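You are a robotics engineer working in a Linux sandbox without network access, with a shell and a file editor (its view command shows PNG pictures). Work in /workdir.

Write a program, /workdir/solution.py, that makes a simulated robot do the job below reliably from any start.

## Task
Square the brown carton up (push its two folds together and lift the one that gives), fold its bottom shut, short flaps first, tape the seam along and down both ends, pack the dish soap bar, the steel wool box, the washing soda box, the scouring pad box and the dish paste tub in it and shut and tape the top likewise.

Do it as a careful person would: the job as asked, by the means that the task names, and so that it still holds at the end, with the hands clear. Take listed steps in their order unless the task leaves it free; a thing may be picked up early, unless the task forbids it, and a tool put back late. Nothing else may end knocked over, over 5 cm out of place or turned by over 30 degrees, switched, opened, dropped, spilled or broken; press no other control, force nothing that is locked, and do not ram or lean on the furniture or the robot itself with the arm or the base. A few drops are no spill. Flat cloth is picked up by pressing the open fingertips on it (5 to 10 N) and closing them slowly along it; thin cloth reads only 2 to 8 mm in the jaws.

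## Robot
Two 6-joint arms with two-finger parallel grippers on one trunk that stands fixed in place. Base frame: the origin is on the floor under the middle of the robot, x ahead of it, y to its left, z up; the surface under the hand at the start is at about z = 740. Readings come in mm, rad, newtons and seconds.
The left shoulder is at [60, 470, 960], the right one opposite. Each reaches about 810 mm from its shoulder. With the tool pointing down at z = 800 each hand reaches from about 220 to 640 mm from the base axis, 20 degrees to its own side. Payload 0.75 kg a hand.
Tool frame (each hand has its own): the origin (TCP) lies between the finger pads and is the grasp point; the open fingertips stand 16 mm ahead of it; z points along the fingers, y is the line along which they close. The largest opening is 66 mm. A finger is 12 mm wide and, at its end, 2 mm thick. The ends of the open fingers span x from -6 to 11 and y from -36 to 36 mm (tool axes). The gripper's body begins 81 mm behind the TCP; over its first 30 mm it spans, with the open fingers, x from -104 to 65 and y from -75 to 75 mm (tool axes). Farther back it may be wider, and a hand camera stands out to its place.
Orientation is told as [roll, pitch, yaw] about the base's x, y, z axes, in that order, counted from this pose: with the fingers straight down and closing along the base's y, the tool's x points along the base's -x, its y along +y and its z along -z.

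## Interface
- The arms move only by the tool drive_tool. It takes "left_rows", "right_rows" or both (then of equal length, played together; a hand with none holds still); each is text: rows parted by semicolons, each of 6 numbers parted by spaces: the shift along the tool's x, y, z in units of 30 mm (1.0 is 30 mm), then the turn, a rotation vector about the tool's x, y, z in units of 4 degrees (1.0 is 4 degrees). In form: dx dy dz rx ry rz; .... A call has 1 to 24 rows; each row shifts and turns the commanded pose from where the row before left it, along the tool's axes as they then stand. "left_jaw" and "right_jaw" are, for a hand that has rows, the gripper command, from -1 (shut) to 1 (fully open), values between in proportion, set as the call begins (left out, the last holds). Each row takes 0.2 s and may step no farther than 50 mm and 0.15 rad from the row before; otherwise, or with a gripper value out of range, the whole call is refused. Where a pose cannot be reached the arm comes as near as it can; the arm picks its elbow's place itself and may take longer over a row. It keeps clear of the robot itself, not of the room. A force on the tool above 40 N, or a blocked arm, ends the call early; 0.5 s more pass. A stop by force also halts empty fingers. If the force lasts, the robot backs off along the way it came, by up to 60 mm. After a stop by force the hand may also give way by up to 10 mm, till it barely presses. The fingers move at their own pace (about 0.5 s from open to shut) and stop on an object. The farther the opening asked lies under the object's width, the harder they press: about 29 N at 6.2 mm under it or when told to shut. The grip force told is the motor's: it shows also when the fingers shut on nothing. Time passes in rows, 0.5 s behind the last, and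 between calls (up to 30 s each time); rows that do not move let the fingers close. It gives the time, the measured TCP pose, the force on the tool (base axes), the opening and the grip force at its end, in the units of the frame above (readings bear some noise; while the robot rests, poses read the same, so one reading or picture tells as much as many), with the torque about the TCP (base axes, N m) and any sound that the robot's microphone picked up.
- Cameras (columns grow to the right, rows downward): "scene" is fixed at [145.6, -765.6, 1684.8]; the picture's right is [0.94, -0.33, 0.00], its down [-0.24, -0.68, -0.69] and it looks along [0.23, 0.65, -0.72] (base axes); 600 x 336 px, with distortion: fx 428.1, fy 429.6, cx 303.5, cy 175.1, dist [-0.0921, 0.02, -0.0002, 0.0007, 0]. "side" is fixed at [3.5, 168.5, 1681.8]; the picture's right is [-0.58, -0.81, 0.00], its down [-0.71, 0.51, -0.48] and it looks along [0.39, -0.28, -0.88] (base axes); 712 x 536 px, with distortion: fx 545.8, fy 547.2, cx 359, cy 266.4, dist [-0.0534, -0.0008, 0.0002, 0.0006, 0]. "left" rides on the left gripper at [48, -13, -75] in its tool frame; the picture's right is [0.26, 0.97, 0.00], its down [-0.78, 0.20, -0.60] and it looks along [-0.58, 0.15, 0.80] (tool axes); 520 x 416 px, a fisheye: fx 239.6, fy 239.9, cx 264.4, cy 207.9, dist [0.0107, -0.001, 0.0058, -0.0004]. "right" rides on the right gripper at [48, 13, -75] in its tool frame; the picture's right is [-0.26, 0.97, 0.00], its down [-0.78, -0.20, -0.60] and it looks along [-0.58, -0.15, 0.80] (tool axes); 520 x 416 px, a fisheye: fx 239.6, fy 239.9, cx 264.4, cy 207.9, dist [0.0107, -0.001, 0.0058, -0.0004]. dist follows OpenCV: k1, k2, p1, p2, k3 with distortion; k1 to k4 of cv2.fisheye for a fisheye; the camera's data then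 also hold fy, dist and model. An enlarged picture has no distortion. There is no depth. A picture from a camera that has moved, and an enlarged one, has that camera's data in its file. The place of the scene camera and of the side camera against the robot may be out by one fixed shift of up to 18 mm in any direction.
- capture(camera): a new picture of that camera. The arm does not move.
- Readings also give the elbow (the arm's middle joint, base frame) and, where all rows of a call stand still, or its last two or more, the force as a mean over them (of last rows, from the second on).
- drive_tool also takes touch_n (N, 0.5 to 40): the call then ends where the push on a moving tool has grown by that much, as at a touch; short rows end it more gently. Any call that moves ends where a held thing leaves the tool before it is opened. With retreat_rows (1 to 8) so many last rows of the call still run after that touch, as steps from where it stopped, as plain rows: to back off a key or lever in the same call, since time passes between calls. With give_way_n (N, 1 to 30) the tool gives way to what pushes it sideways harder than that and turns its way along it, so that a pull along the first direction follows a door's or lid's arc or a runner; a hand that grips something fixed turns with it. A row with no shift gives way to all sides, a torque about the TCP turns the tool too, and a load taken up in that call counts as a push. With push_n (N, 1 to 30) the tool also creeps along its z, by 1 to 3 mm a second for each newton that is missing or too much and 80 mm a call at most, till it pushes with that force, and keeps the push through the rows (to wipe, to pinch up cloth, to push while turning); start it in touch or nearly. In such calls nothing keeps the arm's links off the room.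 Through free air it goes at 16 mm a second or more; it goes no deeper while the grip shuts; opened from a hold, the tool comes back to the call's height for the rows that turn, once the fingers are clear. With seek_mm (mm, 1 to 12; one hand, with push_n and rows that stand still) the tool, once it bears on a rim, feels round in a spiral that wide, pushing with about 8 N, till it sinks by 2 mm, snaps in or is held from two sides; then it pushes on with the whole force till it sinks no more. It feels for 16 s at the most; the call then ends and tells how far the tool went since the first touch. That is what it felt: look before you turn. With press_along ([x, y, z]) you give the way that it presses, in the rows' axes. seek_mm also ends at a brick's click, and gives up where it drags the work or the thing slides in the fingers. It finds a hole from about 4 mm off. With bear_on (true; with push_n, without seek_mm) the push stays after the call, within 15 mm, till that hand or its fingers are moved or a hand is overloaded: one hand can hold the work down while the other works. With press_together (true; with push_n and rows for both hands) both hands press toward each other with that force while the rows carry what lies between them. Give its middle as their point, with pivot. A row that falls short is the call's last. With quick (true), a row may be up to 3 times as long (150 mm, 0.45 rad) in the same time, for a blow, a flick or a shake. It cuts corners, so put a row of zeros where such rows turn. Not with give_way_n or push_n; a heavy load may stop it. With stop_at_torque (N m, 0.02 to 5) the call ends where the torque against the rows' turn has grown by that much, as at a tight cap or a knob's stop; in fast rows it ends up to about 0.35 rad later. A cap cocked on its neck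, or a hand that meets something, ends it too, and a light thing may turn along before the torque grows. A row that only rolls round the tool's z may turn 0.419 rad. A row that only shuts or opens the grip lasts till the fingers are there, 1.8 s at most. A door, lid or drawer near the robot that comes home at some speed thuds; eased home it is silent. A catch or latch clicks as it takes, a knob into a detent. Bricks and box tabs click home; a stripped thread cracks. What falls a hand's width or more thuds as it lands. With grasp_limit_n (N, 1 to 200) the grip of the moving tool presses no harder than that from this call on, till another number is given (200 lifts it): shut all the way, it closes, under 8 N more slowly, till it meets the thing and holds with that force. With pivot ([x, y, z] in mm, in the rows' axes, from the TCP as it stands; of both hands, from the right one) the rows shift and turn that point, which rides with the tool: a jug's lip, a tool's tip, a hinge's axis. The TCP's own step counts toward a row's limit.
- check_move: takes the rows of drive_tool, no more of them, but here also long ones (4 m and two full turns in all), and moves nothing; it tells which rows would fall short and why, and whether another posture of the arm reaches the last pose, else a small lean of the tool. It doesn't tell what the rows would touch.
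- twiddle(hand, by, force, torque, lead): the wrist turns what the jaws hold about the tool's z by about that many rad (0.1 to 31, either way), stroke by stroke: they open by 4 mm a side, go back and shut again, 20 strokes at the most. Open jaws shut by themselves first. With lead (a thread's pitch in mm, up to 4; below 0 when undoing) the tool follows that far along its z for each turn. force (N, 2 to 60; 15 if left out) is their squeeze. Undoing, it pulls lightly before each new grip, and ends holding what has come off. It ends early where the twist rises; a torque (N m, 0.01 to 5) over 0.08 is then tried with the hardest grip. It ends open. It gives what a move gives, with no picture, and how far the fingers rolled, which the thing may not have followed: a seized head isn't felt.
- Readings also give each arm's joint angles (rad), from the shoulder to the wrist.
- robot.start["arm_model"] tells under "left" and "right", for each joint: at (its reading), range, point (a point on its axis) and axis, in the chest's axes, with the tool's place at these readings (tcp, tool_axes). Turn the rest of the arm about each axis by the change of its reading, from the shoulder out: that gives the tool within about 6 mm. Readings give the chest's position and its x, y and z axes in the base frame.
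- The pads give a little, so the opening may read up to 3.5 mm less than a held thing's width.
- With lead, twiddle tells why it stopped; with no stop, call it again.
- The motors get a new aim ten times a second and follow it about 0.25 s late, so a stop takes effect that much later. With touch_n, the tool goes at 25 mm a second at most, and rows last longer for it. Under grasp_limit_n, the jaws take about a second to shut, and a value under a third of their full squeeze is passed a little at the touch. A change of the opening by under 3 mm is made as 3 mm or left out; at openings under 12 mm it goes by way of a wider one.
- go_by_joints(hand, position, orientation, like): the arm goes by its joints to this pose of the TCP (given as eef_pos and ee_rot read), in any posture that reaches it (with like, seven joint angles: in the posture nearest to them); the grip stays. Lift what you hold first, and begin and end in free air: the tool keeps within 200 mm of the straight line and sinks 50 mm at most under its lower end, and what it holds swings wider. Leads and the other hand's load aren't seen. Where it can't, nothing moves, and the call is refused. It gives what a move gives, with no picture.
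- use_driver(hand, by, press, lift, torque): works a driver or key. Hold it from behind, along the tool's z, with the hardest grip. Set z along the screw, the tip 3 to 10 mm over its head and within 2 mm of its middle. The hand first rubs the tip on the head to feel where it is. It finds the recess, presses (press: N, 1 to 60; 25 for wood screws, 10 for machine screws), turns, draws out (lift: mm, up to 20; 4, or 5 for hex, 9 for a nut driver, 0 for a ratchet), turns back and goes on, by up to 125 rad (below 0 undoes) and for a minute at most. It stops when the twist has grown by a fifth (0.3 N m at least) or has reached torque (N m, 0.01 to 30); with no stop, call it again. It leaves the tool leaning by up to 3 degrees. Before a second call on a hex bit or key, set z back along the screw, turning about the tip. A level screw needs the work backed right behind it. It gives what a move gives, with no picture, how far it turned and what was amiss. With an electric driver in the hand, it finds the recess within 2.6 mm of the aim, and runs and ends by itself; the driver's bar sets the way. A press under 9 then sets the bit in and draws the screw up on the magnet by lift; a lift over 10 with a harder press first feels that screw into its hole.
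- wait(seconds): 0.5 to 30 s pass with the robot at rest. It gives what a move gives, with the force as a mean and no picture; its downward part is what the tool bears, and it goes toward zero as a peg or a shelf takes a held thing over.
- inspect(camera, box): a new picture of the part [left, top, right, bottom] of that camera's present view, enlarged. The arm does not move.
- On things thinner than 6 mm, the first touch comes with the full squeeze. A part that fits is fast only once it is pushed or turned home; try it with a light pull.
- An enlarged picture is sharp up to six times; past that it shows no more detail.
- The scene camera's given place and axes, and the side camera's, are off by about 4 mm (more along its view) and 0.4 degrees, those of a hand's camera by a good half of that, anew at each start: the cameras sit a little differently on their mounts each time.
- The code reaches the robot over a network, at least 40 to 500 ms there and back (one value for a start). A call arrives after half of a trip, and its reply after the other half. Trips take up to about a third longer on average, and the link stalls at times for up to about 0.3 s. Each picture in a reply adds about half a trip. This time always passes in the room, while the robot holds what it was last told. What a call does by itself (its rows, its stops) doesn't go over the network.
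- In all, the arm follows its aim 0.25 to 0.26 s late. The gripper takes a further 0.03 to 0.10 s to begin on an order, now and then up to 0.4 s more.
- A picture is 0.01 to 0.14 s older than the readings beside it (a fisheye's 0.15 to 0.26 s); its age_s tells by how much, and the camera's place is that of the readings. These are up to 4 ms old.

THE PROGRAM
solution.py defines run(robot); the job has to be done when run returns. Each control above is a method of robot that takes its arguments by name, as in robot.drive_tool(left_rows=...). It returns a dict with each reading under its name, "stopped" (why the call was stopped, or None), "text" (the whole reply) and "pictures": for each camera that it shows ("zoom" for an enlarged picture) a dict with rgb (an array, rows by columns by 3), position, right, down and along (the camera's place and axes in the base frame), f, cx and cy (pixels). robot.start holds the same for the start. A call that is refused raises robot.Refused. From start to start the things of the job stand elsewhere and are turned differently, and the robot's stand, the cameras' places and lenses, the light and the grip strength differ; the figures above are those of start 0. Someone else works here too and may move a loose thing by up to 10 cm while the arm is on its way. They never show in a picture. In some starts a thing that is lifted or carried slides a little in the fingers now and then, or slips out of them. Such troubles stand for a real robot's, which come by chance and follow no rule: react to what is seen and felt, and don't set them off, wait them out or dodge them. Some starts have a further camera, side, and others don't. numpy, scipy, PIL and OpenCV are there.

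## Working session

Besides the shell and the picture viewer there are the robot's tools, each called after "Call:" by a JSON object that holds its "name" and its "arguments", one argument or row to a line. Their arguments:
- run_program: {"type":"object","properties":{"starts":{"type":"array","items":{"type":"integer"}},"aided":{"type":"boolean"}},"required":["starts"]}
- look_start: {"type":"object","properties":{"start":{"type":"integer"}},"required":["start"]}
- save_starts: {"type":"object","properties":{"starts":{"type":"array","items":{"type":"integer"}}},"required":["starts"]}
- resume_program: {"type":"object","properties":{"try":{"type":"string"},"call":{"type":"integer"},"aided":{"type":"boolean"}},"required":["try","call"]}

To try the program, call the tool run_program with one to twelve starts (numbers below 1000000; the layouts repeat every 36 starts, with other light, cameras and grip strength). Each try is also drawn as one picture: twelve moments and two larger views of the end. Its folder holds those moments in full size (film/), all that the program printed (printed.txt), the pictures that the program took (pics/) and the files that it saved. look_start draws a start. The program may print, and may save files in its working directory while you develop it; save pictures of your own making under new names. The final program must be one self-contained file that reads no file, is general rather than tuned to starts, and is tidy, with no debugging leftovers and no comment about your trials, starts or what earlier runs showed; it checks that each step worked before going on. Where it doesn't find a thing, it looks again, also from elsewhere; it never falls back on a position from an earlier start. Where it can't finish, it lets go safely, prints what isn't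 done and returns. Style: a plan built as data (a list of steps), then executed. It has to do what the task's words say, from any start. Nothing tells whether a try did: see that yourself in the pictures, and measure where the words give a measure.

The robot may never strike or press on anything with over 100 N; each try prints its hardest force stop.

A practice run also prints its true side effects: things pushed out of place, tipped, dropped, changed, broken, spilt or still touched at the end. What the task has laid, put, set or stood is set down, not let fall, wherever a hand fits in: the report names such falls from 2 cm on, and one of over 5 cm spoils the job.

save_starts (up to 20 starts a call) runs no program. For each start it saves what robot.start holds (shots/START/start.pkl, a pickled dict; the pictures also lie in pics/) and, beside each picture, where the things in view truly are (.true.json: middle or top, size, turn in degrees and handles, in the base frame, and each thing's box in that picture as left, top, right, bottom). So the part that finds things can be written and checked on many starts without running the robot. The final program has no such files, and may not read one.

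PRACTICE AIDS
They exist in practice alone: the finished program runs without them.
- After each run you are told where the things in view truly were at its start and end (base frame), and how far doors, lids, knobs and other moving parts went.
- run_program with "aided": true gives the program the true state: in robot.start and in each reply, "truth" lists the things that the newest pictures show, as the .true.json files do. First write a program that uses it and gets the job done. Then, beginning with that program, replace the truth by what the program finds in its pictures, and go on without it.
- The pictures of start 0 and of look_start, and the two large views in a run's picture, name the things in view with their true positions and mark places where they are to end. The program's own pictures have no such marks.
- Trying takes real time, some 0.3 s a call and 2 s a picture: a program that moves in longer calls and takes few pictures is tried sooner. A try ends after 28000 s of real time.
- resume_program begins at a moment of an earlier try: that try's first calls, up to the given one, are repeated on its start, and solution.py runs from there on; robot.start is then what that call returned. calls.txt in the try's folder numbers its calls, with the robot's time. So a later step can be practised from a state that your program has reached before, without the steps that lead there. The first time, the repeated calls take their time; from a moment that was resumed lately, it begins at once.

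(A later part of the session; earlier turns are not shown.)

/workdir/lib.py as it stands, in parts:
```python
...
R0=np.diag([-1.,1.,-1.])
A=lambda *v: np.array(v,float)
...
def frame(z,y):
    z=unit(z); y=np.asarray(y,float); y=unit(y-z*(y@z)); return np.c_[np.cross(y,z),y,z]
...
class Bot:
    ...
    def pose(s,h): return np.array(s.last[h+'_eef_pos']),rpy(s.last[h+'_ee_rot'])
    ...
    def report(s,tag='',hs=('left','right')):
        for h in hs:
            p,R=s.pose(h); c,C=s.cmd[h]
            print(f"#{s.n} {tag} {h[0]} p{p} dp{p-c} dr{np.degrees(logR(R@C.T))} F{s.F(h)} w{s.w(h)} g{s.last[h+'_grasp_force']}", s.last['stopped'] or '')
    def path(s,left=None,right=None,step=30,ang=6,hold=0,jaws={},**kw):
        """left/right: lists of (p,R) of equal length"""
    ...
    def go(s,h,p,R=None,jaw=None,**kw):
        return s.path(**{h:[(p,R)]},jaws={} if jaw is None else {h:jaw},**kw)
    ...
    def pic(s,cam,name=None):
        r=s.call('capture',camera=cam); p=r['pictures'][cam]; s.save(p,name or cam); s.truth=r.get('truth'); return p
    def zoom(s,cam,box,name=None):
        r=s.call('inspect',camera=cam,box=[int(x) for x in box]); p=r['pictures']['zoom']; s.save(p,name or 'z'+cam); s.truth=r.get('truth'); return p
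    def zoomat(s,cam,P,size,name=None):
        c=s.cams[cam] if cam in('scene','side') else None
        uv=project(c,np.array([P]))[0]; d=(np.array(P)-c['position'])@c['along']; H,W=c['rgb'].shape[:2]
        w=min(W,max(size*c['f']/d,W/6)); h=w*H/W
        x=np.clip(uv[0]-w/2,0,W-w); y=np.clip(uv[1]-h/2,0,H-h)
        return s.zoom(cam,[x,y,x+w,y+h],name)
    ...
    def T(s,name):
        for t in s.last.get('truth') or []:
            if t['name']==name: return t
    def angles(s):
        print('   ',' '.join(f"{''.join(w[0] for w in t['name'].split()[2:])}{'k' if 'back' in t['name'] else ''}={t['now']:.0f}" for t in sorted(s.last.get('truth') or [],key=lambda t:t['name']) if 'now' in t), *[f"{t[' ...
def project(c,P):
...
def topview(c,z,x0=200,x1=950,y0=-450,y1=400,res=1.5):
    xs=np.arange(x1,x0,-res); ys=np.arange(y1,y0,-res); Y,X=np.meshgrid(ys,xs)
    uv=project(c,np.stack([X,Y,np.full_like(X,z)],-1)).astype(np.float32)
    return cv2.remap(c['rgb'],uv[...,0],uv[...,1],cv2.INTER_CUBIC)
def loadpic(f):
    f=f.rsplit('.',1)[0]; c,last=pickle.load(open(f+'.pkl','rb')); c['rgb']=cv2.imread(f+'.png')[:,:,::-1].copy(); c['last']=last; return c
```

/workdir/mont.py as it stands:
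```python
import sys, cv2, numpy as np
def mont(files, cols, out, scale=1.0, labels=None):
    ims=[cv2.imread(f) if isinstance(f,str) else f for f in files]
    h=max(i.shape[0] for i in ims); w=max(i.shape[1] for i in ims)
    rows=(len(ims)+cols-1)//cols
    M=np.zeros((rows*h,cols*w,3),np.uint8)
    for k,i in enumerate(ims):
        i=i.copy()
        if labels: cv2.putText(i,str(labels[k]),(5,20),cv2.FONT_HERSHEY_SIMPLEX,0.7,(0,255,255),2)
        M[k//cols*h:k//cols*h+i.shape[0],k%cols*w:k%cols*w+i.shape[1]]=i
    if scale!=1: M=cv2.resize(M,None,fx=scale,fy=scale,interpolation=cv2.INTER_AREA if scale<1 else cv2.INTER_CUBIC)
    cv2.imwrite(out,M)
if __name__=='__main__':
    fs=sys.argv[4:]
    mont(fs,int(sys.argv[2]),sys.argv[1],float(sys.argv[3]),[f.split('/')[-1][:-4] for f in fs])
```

View /workdir/v/a.png

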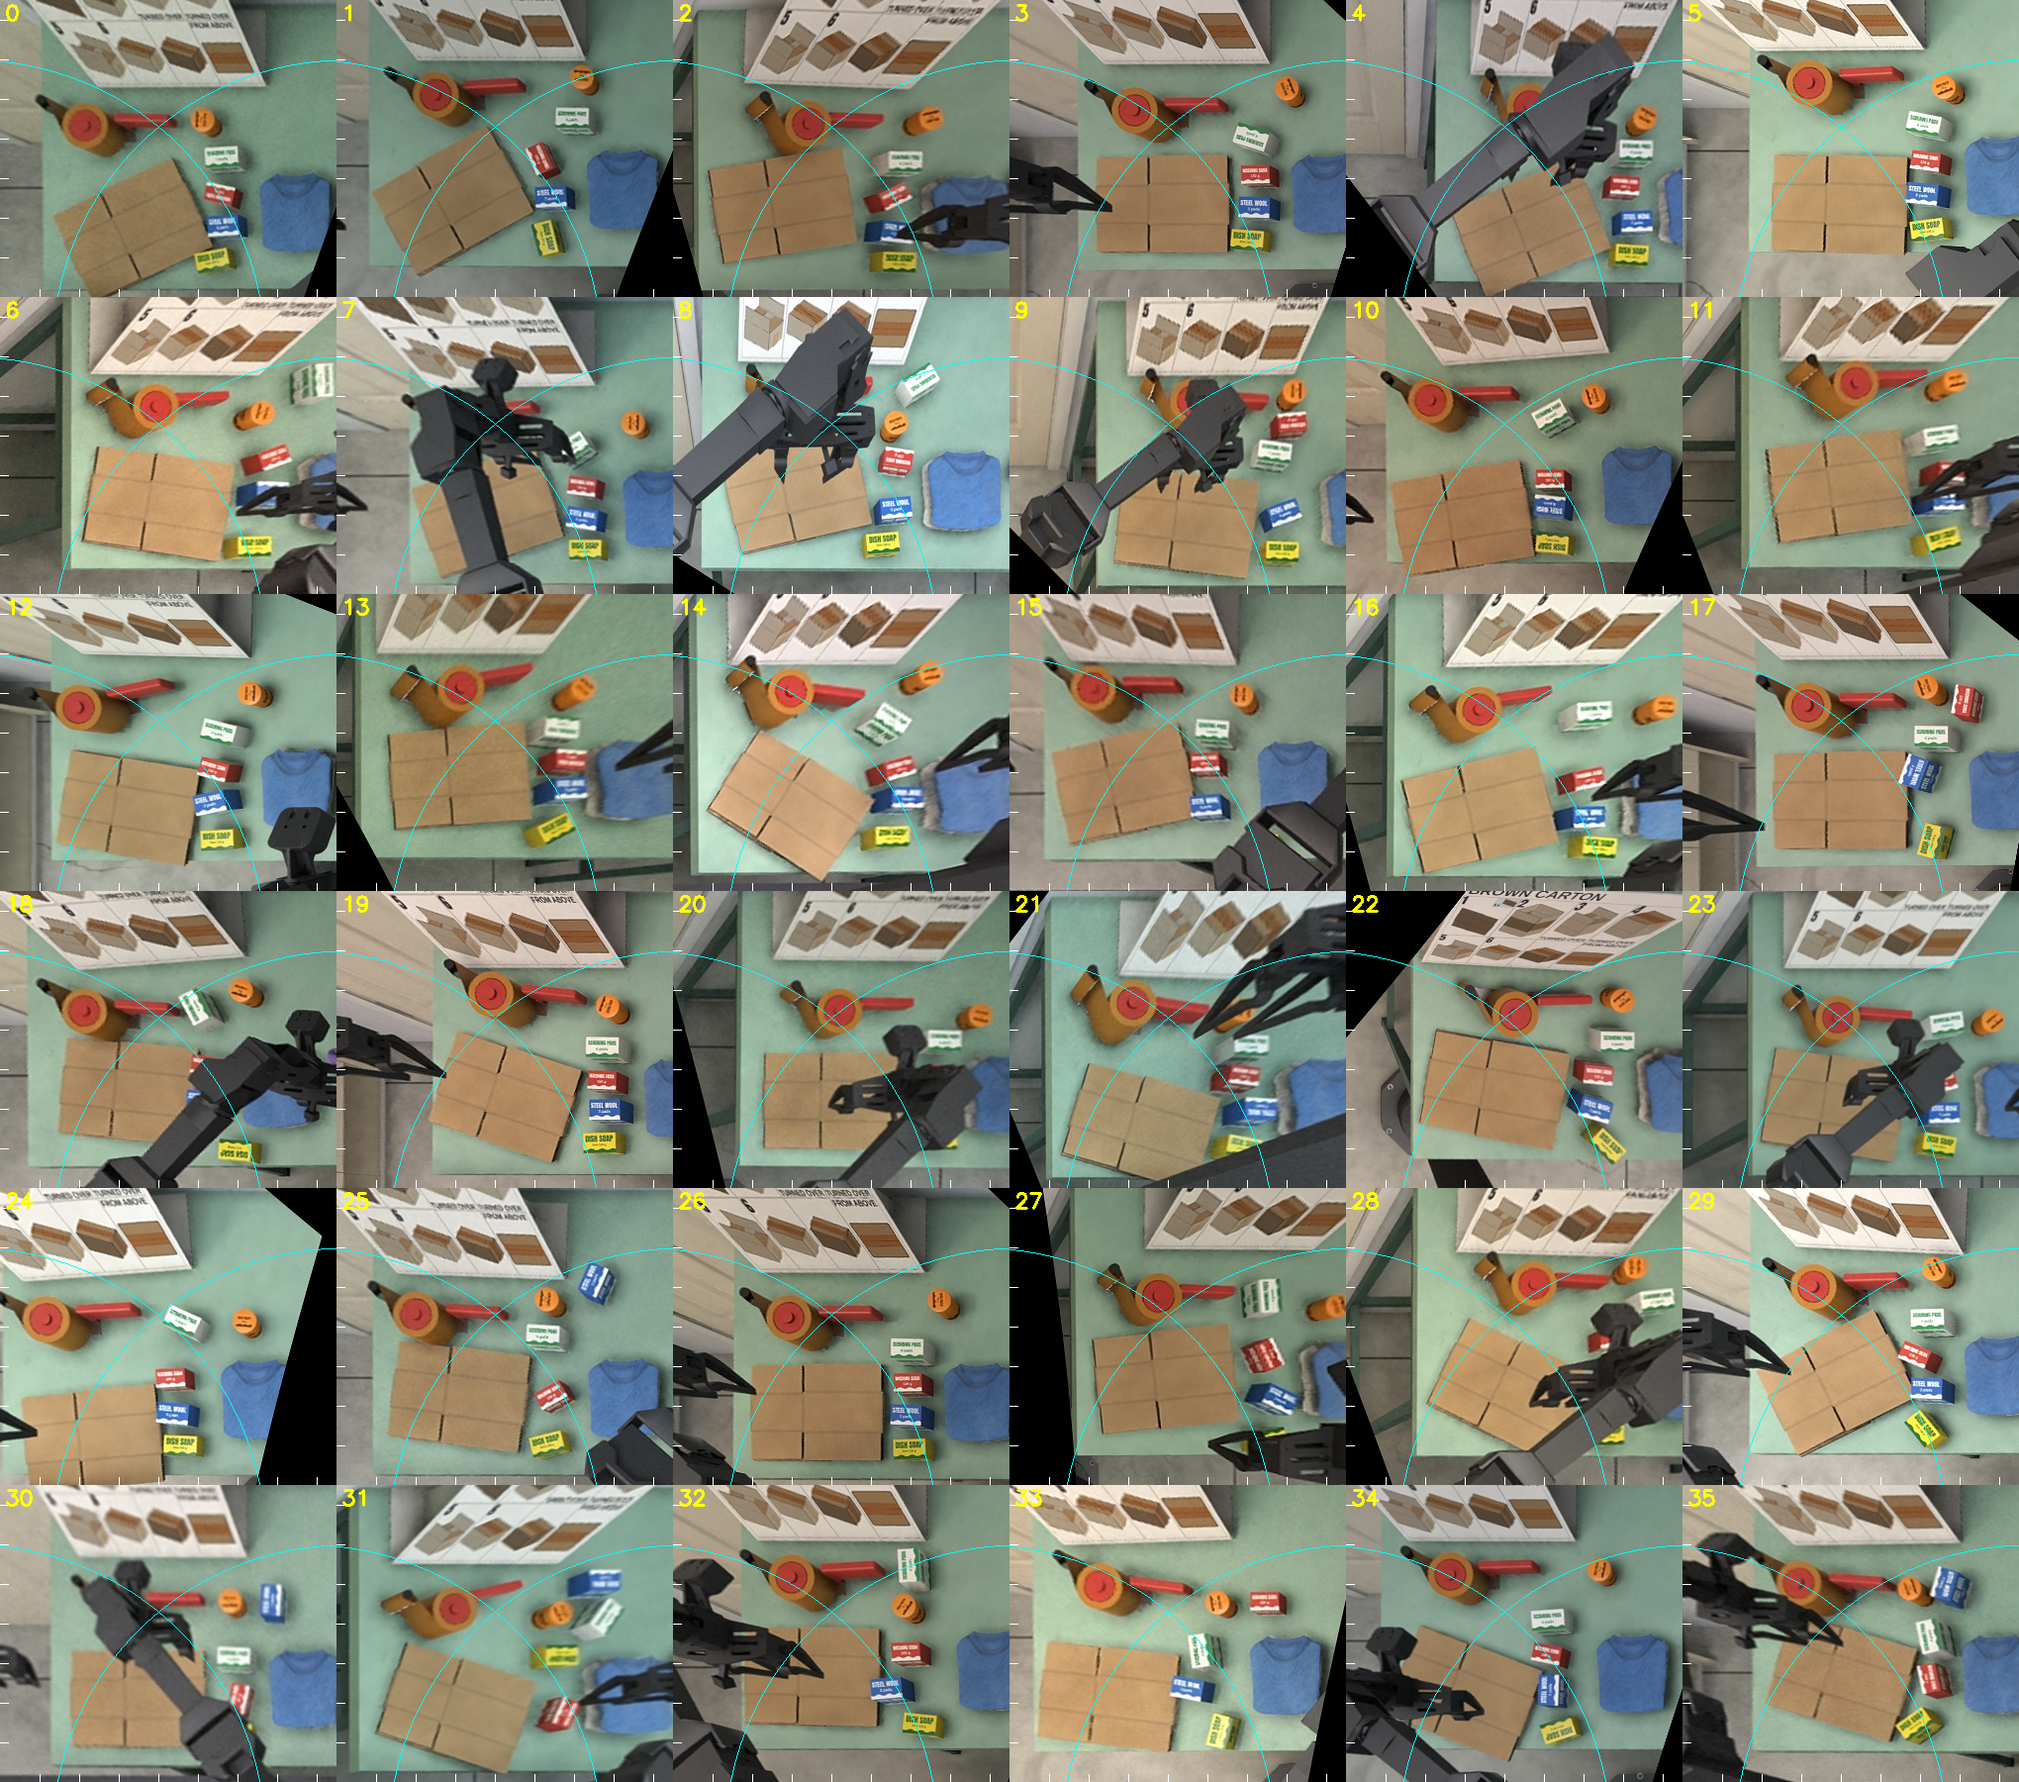

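```bash
cd /workdir; cat > solution.py <<'E'
import sys; sys.path.insert(0,'/workdir')
from lib import *
def run(robot):
    b=Bot(robot); b.cams={k:v for k,v in robot.start['pictures'].items()}
    b.go('left',[400,400,1050],R0); b.report('a')
    b.go('right',[400,-500,1050],R0); b.report('a')
    b.pic('side'); g=b.T('red tape gun') or [t for t in b.truth if 'gun' in t['name']][0]; print(g)
    P=A(*g['centre'])
    for c in('scene','side'):
        b.zoomat(c,P,400); b.zoomat(c,P+A(0,100,0),150)
        b.zoomat(c,b.pose('left')[0]+A(0,0,80),400)
E
```

```text
(no output)
```

Call:
{"name": "run_program", "arguments": {
  "starts": [4,2],
  "aided": true
}}

```text
start 4: the program crashed; ended at 5 s after 3 calls; force stops 0; side effects: none; picture: runs/005_start4/film.png
truly, at the start (base frame, mm): brown carton middle [331.0, 3.0, 742.0], turned -67.0 degrees; dish soap bar middle [287.0, -303.0, 755.0], turned -93.0 degrees; brown carton inside top [290.0, -14.0, 813.0], turned -67.0 degrees; steel wool box middle [367.0, -307.0, 760.0], turned -88.0 degrees; washing soda box middle [455.0, -281.0, 758.0], turned -94.0 degrees; scouring pad box middle [537.0, -305.0, 759.0], turned -91.0 degrees; dish paste tub middle [617.0, -327.0, 759.0], turned 61.0 degrees; folded blue t-shirt middle [411.0, -474.0, 770.0], turned -89.0 degrees; folded cream t-shirt middle [417.0, -469.0, 750.0], turned -91.0 degrees; brown carton left wall middle [319.0, 31.0, 748.0], turned to 2.0 degrees (shut 90.0, open 0.0); brown carton left top flap middle [395.0, 63.0, 748.0], turned to 0.0 degrees (shut 90.0, open 0.0); brown carton front top flap middle [411.0, 36.0, 742.0], turned to 0.0 degrees (shut 90.0, open 0.0); brown carton left bottom flap middle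 [243.0, -1.0, 748.0], turned to 0.0 degrees (shut 90.0, open 0.0); brown carton front bottom flap middle [251.0, -30.0, 742.0], turned to 0.0 degrees (shut 90.0, open 0.0); brown carton back wall middle [385.0, -126.0, 751.0], turned to 178.0 degrees (shut 90.0, open 0.0); brown carton back top flap middle [465.0, -93.0, 751.0], turned to 0.0 degrees (shut 90.0, open 0.0)
truly, at the end (base frame, mm): brown carton middle [331.0, 3.0, 742.0], turned -67.0 degrees; dish soap bar middle [287.0, -303.0, 755.0], turned -93.0 degrees; brown carton inside top [290.0, -14.0, 813.0], turned -67.0 degrees; steel wool box middle [367.0, -307.0, 760.0], turned -88.0 degrees; washing soda box middle [455.0, -281.0, 758.0], turned -94.0 degrees; scouring pad box middle [537.0, -305.0, 759.0], turned -91.0 degrees; dish paste tub middle [617.0, -327.0, 759.0], turned 61.0 degrees; folded blue t-shirt middle [411.0, -474.0, 770.0], turned -89.0 degrees; folded cream t-shirt middle [417.0, -469.0, 750.0], turned -91.0 degrees; purple t-shirt middle [487.0, -705.0, 762.0], its own corners (two of the hem, then the upper outer ends) [[454.0, -725.0, 746.0], [435.0, -714.0, 742.0], [507.0, -758.0, 743.0], [416.0, -657.0, 741.0]], the middle of its top edge [530.0, -688.0, 744.0], 25% lying open; brown carton right bottom flap middle [321.0, -185.0, 744.0], turned to -0.0 degrees (shut 90.0, open 0.0); brown carton left top flap middle [395.0, 63.0, 748.0], turned to 0.0 degrees (shut 90.0, open 0.0)
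truly, parts that move: brown carton left wall turns from 90 (shut) to 0 (open) degrees: 2 at the start, 2 to 2 on the way, 2 at the end; brown carton left top flap turns from 90 (shut) to 0 (open) degrees: 0 at the start, 0 to 0 on the way, 0 at the end; brown carton front top flap turns from 90 (shut) to 0 (open) degrees: 0 at the start, 0 to 0 on the way, 0 at the end; brown carton left bottom flap turns from 90 (shut) to 0 (open) degrees: 0 at the start, 0 to 0 on the way, 0 at the end; brown carton front bottom flap turns from 90 (shut) to 0 (open) degrees: 0 at the start, 0 to 0 on the way, 0 at the end; brown carton back wall turns from 90 (shut) to 0 (open) degrees: 178 at the start, 178 to 178 on the way, 178 at the end; brown carton back top flap turns from 90 (shut) to 0 (open) degrees: 0 at the start, 0 to 0 on the way, 0 at the end; brown carton right bottom flap turns from 90 (shut) to 0 (open) degrees: -0 at the start, -0 to -0 on the way, -0 at the end
#1 a l p[ 403.3  400.3 1043.7] dp[ 3.3  0.3 -6.3] dr[-0.5  0.9  0.1] F[ 8.4 -0.8  2.2] w66.0 g0.1 
#1 a r p[ 361.4 -428.9 1009.8] dp[-0.1  0.1 -0.1] dr[0. 0. 0.] F[ 2.3 -0.5  0.9] w66.0 g0.1 
#2 a l p[ 403.1  401.  1043.5] dp[ 3.1  1.  -6.5] dr[-0.6  1.   0.1] F[ 7.6 -1.   2. ] w66.0 g0.0 
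#2 a r p[ 398.4 -498.5 1049.9] dp[-1.6  1.5 -0.1] dr[ 0.  -0.1  0.1] F[-5.8  0.7 -3. ] w66.0 g0.1 
Traceback (most recent call last):
  File "solution.py", line 7, in run
    b.pic('side'); g=b.T('red tape gun') or [t for t in b.truth if 'gun' in t['name']][0]; print(g)
                                            ~~~~~~~~~~~~~~~~~~~~~~~~~~~~~~~~~~~~~~~~~~^^^
IndexError: list index out of range

start 2: the program crashed; ended at 6 s after 3 calls; force stops 0; side effects: none; picture: runs/005_start2/film.png
truly, at the start (base frame, mm): brown carton middle [428.0, 188.0, 742.0], turned -81.0 degrees; dish soap bar middle [295.0, -149.0, 755.0], turned -92.0 degrees; brown carton inside top [384.0, 181.0, 813.0], turned -81.0 degrees; steel wool box middle [367.0, -133.0, 760.0], turned -97.0 degrees; washing soda box middle [455.0, -132.0, 758.0], turned -64.0 degrees; scouring pad box middle [537.0, -155.0, 759.0], turned -91.0 degrees; dish paste tub middle [642.0, -218.0, 759.0], turned 102.0 degrees; brown carton left bottom flap middle [342.0, 205.0, 748.0], turned to 0.0 degrees (shut 90.0, open 0.0); brown carton front bottom flap middle [343.0, 174.0, 742.0], turned to 0.0 degrees (shut 90.0, open 0.0); brown carton back bottom flap middle [365.0, 36.0, 751.0], turned to 0.0 degrees (shut 90.0, open 0.0); brown carton left wall middle [423.0, 218.0, 748.0], turned to 2.0 degrees (shut 90.0, open 0.0); folded blue t-shirt middle [411.0, -324.0, 770.0], turned -89.0 degrees; brown carton right bottom flap middle [373.0, 7.0, 744.0], turned to -0.0 degrees (shut 90.0, open 0.0); brown carton back wall middle [450.0, 50.0, 751.0], turned to 178.0 degrees (shut 90.0, open 0.0); folded cream t-shirt middle [417.0, -319.0, 750.0], turned -91.0 degrees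; brown carton right wall middle [455.0, 20.0, 744.0], turned to 2.0 degrees (shut 90.0, open 0.0)
truly, at the end (base frame, mm): brown carton middle [428.0, 188.0, 742.0], turned -81.0 degrees; dish soap bar middle [295.0, -149.0, 755.0], turned -92.0 degrees; brown carton inside top [384.0, 181.0, 813.0], turned -81.0 degrees; steel wool box middle [367.0, -133.0, 760.0], turned -97.0 degrees; washing soda box middle [455.0, -132.0, 758.0], turned -64.0 degrees; scouring pad box middle [537.0, -155.0, 759.0], turned -91.0 degrees; dish paste tub middle [642.0, -218.0, 759.0], turned 102.0 degrees; purple t-shirt middle [487.0, -555.0, 762.0], its own corners (two of the hem, then the upper outer ends) [[454.0, -575.0, 746.0], [435.0, -564.0, 742.0], [507.0, -608.0, 743.0], [416.0, -507.0, 741.0]], the middle of its top edge [530.0, -538.0, 744.0], 25% lying open; folded blue t-shirt middle [411.0, -324.0, 770.0], turned -89.0 degrees; brown carton left wall middle [423.0, 218.0, 748.0], turned to 2.0 degrees (shut 90.0, open 0.0); folded cream t-shirt middle [417.0, -319.0, 750.0], turned -91.0 degrees; brown carton left top flap middle [505.0, 231.0, 748.0], turned to 0.0 degrees (shut 90.0, open 0.0); brown carton left bottom flap middle [342.0, 205.0, 748.0], turned to 0.0 degrees (shut 90.0, open 0.0); brown carton front top flap middle [513.0, 201.0, 742.0], turned to 0.0 degrees (shut 90.0, open 0.0); brown carton front bottom flap middle [343.0, 174.0, 742.0], turned to 0.0 degrees (shut 90.0, open 0.0)
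truly, parts that move: brown carton left bottom flap turns from 90 (shut) to 0 (open) degrees: 0 at the start, 0 to 0 on the way, 0 at the end; brown carton front bottom flap turns from 90 (shut) to 0 (open) degrees: 0 at the start, 0 to 0 on the way, 0 at the end; brown carton back bottom flap turns from 90 (shut) to 0 (open) degrees: 0 at the start, 0 to 0 on the way, 0 at the end; brown carton left wall turns from 90 (shut) to 0 (open) degrees: 2 at the start, 2 to 2 on the way, 2 at the end; brown carton right bottom flap turns from 90 (shut) to 0 (open) degrees: -0 at the start, -0 to -0 on the way, -0 at the end; brown carton back wall turns from 90 (shut) to 0 (open) degrees: 178 at the start, 178 to 178 on the way, 178 at the end; brown carton right wall turns from 90 (shut) to 0 (open) degrees: 2 at the start, 2 to 2 on the way, 2 at the end; brown carton left top flap turns from 90 (shut) to 0 (open) degrees: 0 at the start, 0 to 0 on the way, 0 at the end
#1 a l p[ 400.7  398.7 1041.5] dp[ 0.7 -1.3 -8.5] dr[-0.3  1.2  0.1] F[ 2.3 -0.7 -2.8] w65.9 g0.1 
#1 a r p[ 322.2 -148.9 1025. ] dp[ 0.2 -0.2 -0.1] dr[-0.1 -0.   0. ] F[0.4 0.3 0.5] w65.9 g0.1 
#2 a l p[ 401.3  399.5 1042.6] dp[ 1.3 -0.5 -7.4] dr[-0.4  1.   0.1] F[ 1.  -1.2 -2.7] w65.9 g0.1 
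#2 a r p[ 396.7 -496.8 1049.6] dp[-3.3  3.2 -0.4] dr[ 0.8  0.1 -0. ] F[-6.6  0.1 -3.8] w65.9 g0.1 
Traceback (most recent call last):
  File "solution.py", line 7, in run
    b.pic('side'); g=b.T('red tape gun') or [t for t in b.truth if 'gun' in t['name']][0]; print(g)
                                            ~~~~~~~~~~~~~~~~~~~~~~~~~~~~~~~~~~~~~~~~~~^^^
IndexError: list index out of range
```

```bash
cd /workdir; cat > solution.py <<'E'
import sys; sys.path.insert(0,'/workdir')
from lib import *
def run(robot):
    b=Bot(robot); b.cams={k:v for k,v in robot.start['pictures'].items()}
    b.go('left',[400,400,1000],R0); b.report('a')
    P=A(690,30,770)
    for c in('scene','side'):
        b.zoomat(c,P,450); b.zoomat(c,P+A(0,70,0),150)
        b.zoomat(c,b.pose('left')[0]+A(0,0,80),400)
    R=frame([1,-0.6,-0.8],[0.6,1,0])
    b.go('left',[560,180,900],R); b.pic('left');b.zoom('left',[130,20,390,228])
    R=frame([1,-0.0,-0.5],[0,1,0])
    b.go('left',[600,130,850],R); b.pic('left');b.zoom('left',[130,20,390,228])
    R=frame([0.5,-1,-0.5],[1,0.5,0])
    b.go('left',[650,230,850],R); b.pic('left');b.zoom('left',[130,20,390,228])
    b.report()
E
```

```text
(no output)
```

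Call:
{"name": "run_program", "arguments": {
  "starts": [3]
}}

```text
start 3: the program ran to its end; ended at 17 s after 16 calls; force stops 0; side effects: none; picture: runs/006_start3/film.png
truly, at the start (base frame, mm): brown carton middle [441.0, 70.0, 742.0], turned -90.0 degrees; dish soap bar middle [347.0, -230.0, 755.0], turned -94.0 degrees; brown carton inside top [396.0, 70.0, 813.0], turned -90.0 degrees; steel wool box middle [425.0, -255.0, 760.0], turned -92.0 degrees; washing soda box middle [506.0, -255.0, 758.0], turned -89.0 degrees; scouring pad box middle [596.0, -247.0, 759.0], turned 72.0 degrees; dish paste tub middle [713.0, -333.0, 759.0], turned 21.0 degrees; brown carton left bottom flap middle [359.0, 100.0, 748.0], turned to 0.0 degrees (shut 90.0, open 0.0); brown carton front bottom flap middle [355.0, 70.0, 742.0], turned to 0.0 degrees (shut 90.0, open 0.0); brown carton left wall middle [441.0, 100.0, 748.0], turned to 2.0 degrees (shut 90.0, open 0.0); brown carton back bottom flap middle [355.0, -70.0, 751.0], turned to 0.0 degrees (shut 90.0, open 0.0); brown carton left top flap middle [523.0, 100.0, 748.0], turned to 0.0 degrees (shut 90.0, open 0.0); brown carton back wall middle [441.0, -70.0, 751.0], turned to 178.0 degrees (shut 90.0, open 0.0); brown carton front top flap middle [527.0, 70.0, 742.0], turned to 0.0 degrees (shut 90.0, open 0.0); brown carton right bottom flap middle [359.0, -100.0, 744.0], turned to -0.0 degrees (shut 90.0, open 0.0); brown carton right wall middle [441.0, -100.0, 744.0], turned to 2.0 degrees (shut 90.0, open 0.0)
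truly, at the end (base frame, mm): brown carton middle [441.0, 70.0, 742.0], turned -90.0 degrees; dish soap bar middle [347.0, -230.0, 755.0], turned -94.0 degrees; brown carton inside top [396.0, 70.0, 813.0], turned -90.0 degrees; steel wool box middle [425.0, -255.0, 760.0], turned -92.0 degrees; washing soda box middle [506.0, -255.0, 758.0], turned -89.0 degrees; scouring pad box middle [596.0, -247.0, 759.0], turned 72.0 degrees; dish paste tub middle [713.0, -333.0, 759.0], turned 21.0 degrees; brown carton left top flap middle [523.0, 100.0, 748.0], turned to 0.0 degrees (shut 90.0, open 0.0); brown carton front top flap middle [527.0, 70.0, 742.0], turned to 0.0 degrees (shut 90.0, open 0.0); brown carton left wall middle [441.0, 100.0, 748.0], turned to 2.0 degrees (shut 90.0, open 0.0); red tape gun middle [661.0, -21.0, 769.0], turned 90.0 degrees; brown carton left bottom flap middle [359.0, 100.0, 748.0], turned to 0.0 degrees (shut 90.0, open 0.0); brown carton front bottom flap middle [355.0, 70.0, 742.0], turned to 0.0 degrees (shut 90.0, open 0.0); brown carton back top flap middle [527.0, -70.0, 751.0], turned to 0.0 degrees (shut 90.0, open 0.0); brown carton back wall middle [441.0, -70.0, 751.0], turned to 178.0 degrees (shut 90.0, open 0.0); brown carton right top flap middle [523.0, -100.0, 744.0], turned to -0.0 degrees (shut 90.0, open 0.0)
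truly, parts that move: brown carton left bottom flap turns from 90 (shut) to 0 (open) degrees: 0 at the start, 0 to 0 on the way, 0 at the end; brown carton front bottom flap turns from 90 (shut) to 0 (open) degrees: 0 at the start, 0 to 0 on the way, 0 at the end; brown carton left wall turns from 90 (shut) to 0 (open) degrees: 2 at the start, 2 to 2 on the way, 2 at the end; brown carton back bottom flap turns from 90 (shut) to 0 (open) degrees: 0 at the start, 0 to 0 on the way, 0 at the end; brown carton left top flap turns from 90 (shut) to 0 (open) degrees: 0 at the start, 0 to 0 on the way, 0 at the end; brown carton back wall turns from 90 (shut) to 0 (open) degrees: 178 at the start, 178 to 178 on the way, 178 at the end; brown carton front top flap turns from 90 (shut) to 0 (open) degrees: 0 at the start, 0 to 0 on the way, 0 at the end; brown carton right bottom flap turns from 90 (shut) to 0 (open) degrees: -0 at the start, -0 to -0 on the way, -0 at the end
#1 a l p[400.7 397.3 994.1] dp[ 0.7 -2.7 -5.9] dr[-0.4  1.1  0.1] F[ 7.7 -1.8  1.3] w66.0 g0.0 
#1 a r p[ 355.3 -219.9 1066.1] dp[ 0.  -0.1  0.1] dr[ 0.  -0.1 -0. ] F[-0.8 -0.9 -0.1] w66.0 g0.0 
#16  l p[547.1 197.  909.8] dp[-102.9  -33.    59.8] dr[ 9.5 11.2 34.9] F[-3.   2.1  1.5] w66.0 g0.2 
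#16  r p[ 355.3 -219.7 1066.2] dp[0.  0.1 0.2] dr[-0.1 -0.1  0. ] F[-0.3 -0.6 -0.1] w66.0 g0.0
```

```bash
cd /workdir; ls runs/006_start3/*.png; python3 mont.py v/a.png 3 0.9 runs/006_start3/00[2-7]_*.png;  python3 mont.py v/b.png 3 1.1 runs/006_start3/0*_left.png runs/006_start3/0*_zleft.png
```

```text
runs/006_start3/002_zscene.png
runs/006_start3/003_zscene.png
runs/006_start3/004_zscene.png
runs/006_start3/005_zside.png
runs/006_start3/006_zside.png
runs/006_start3/007_zside.png
runs/006_start3/009_left.png
runs/006_start3/010_zleft.png
runs/006_start3/012_left.png
runs/006_start3/013_zleft.png
runs/006_start3/015_left.png
runs/006_start3/016_zleft.png
runs/006_start3/film.png
```

View /workdir/v/a.png

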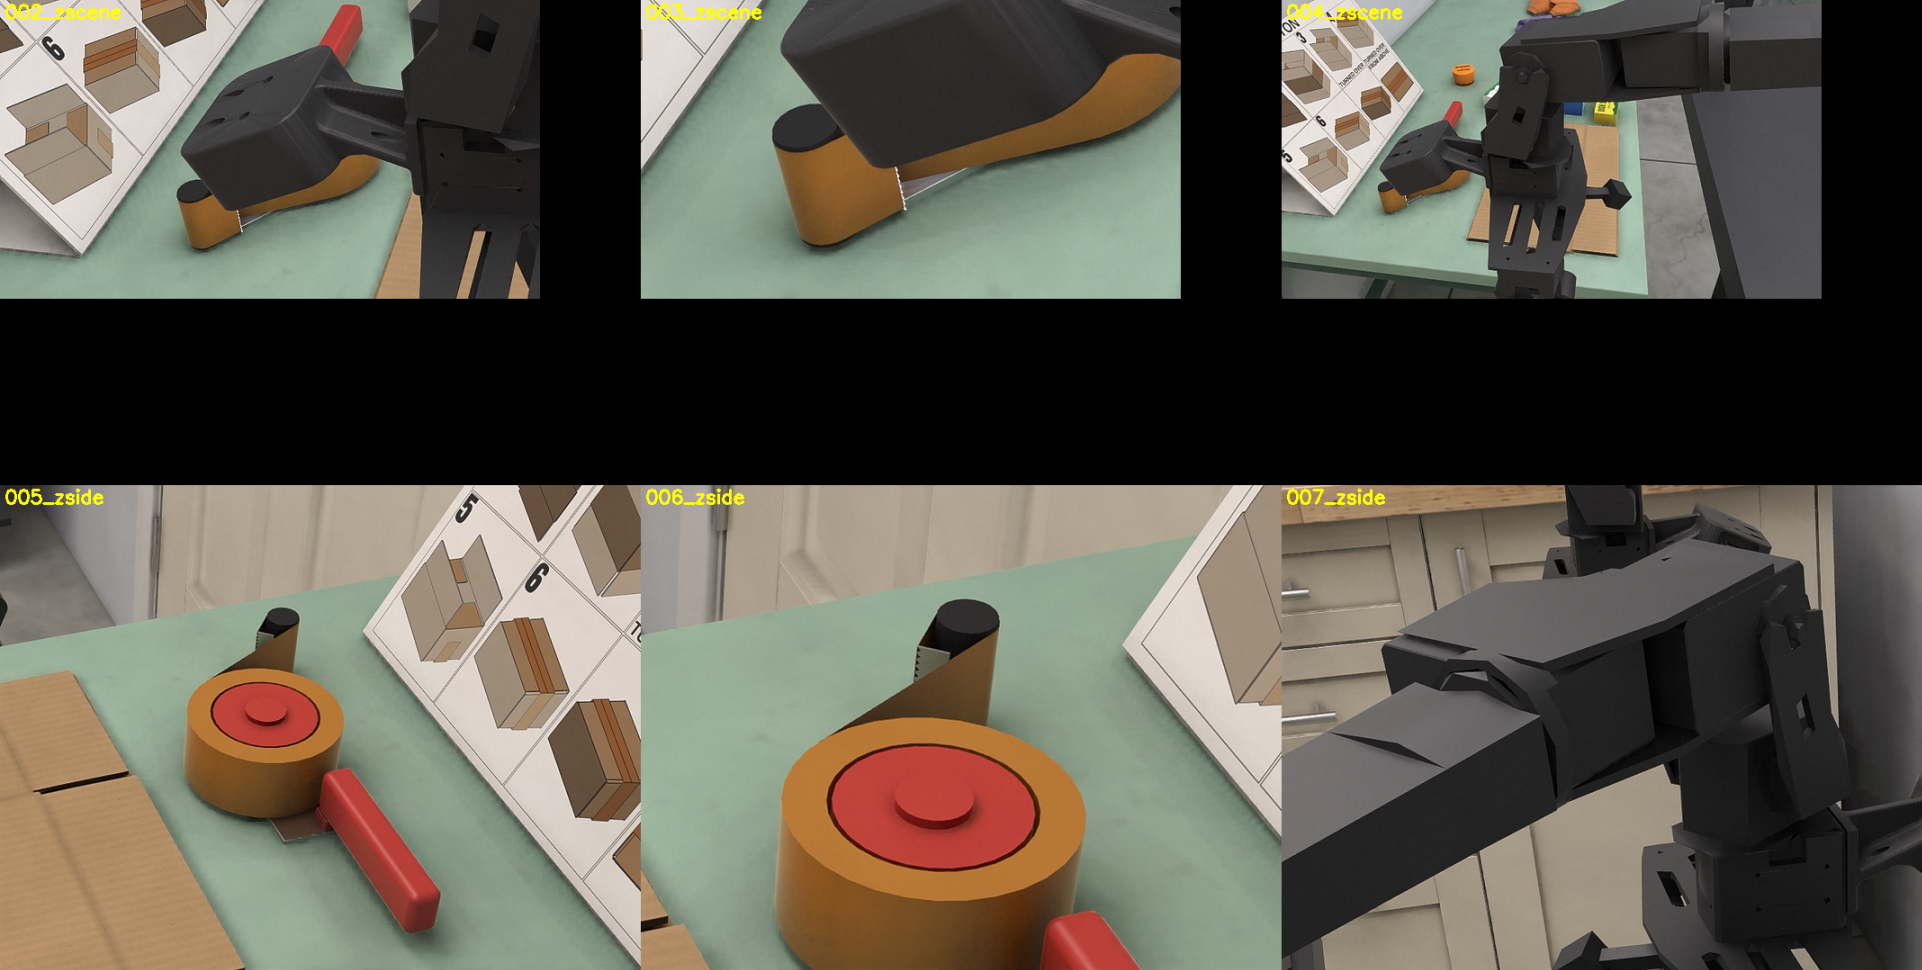

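View /workdir/v/b.png

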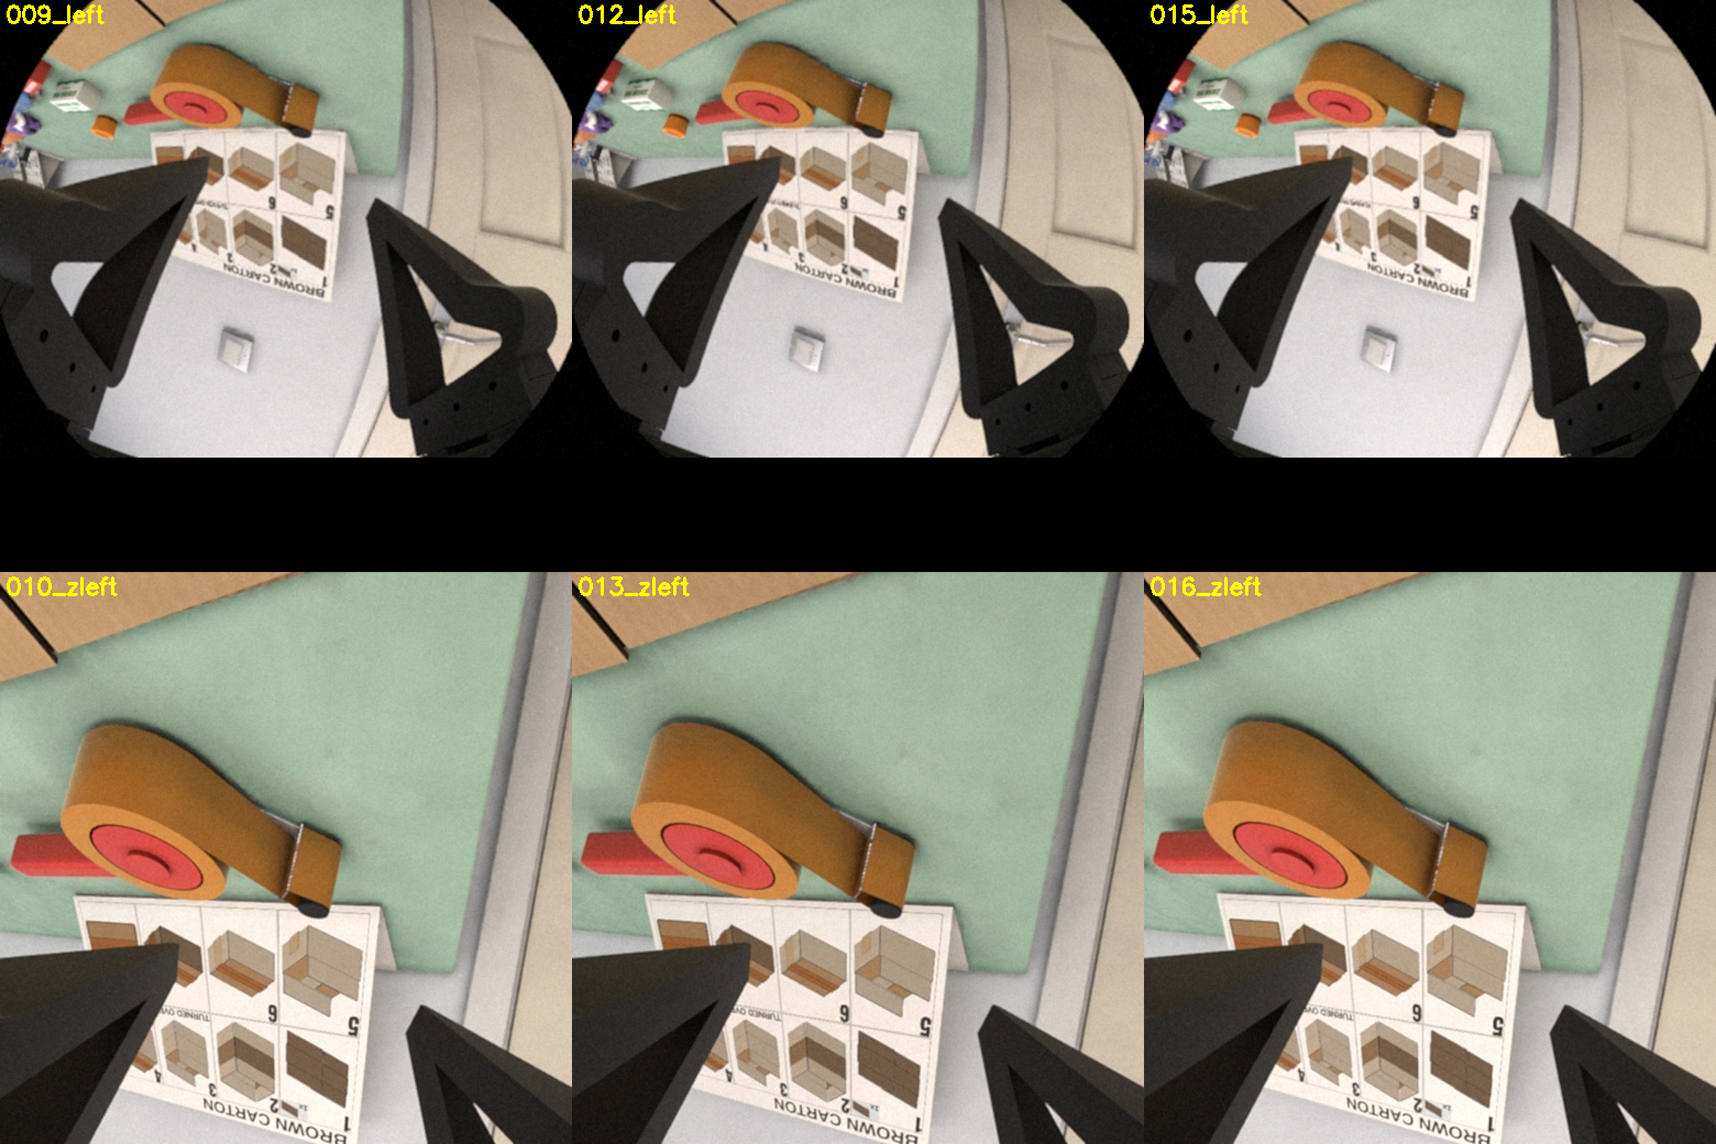

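```bash
cd /workdir; python3 - <<'E'
from lib import *
for n in('009_left','012_left','015_left'):
    c=loadpic(f'runs/006_start3/{n}.png'); print(c['last']['text'].split('right_eef')[0], c['last']['text'].split('right_elbow')[1])
ims=[]
for n in('005_zside','006_zside','010_zleft'):
    c=loadpic(f'runs/006_start3/{n}.png')
    ims.append(topview(c,796,x0=580,x1=760,y0=-200,y1=160,res=0.3)[:,:,::-1])
from mont import mont
mont(ims[:2],1,'v/a.png')
E
```

```text
t: 10.3
left_eef_pos: [545.5, 198.5, 910.9]
left_ee_rot: [-0.035, -0.895, -0.468]
left_force: [-7.0, 3.7, 1.2]
left_moment: [0.04, 0.03, 0.0]
left_grip_width: 66.0
left_grasp_force: 0.1
left_joint angles: [0.51, 0.365, 0.0, 1.862, 0.126, 0.019, -0.101]
left_elbow: [202.0, 391.2, 1219.1]
left hand out of reach, approached as far as the arm can: row 11 (row 11: the arm can't take that pose from this posture; short by 22.0 mm and 0.087 rad)
 : [127.9, -411.9, 1252.1]
left joints allow a turn about the tool's z of: [3.84, -5.236]
chest position: [0.0, -0.1, 960.2]
chest axes: [[1.0, 0.0, 0.0], [0.0, 1.0, 0.0], [0.0, 0.0, 1.0]]
t: 12.8
left_eef_pos: [546.6, 197.5, 909.3]
left_ee_rot: [-0.04, -0.897, -0.461]
left_force: [-5.4, 1.9, 0.9]
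left_moment: [0.1, 0.21, -0.05]
left_grip_width: 66.0
left_grasp_force: 0.1
left_joint angles: [0.51, 0.372, 0.0, 1.859, 0.136, 0.014, -0.106]
left_elbow: [204.0, 390.1, 1217.9]
left hand out of reach, approached as far as the arm can: row 1 (row 1: the arm can't take that pose from this posture; short by 13.0 mm and 0.087 rad)
 : [127.9, -411.9, 1252.1]
left joints allow a turn about the tool's z of: [4.014, -5.061]
chest position: [0.0, -0.1, 960.2]
chest axes: [[1.0, 0.0, 0.0], [0.0, 1.0, 0.0], [0.0, 0.0, 1.0]]
t: 15.3
left_eef_pos: [547.1, 197.0, 909.8]
left_ee_rot: [-0.04, -0.899, -0.461]
left_force: [-3.0, 2.1, 1.5]
left_moment: [0.07, 0.13, -0.04]
left_grip_width: 66.0
left_grasp_force: 0.2
left_joint angles: [0.51, 0.372, 0.0, 1.857, 0.14, 0.012, -0.11]
left_elbow: [204.0, 390.1, 1217.9]
left hand out of reach, approached as far as the arm can: row 1 (row 1: the arm can't take that pose from this posture; short by 11.0 mm and 0.105 rad)
 : [127.9, -411.9, 1252.1]
left joints allow a turn about the tool's z of: [4.189, -4.887]
chest position: [0.0, -0.1, 960.2]
chest axes: [[1.0, 0.0, 0.0], [0.0, 1.0, 0.0], [0.0, 0.0, 1.0]]
```

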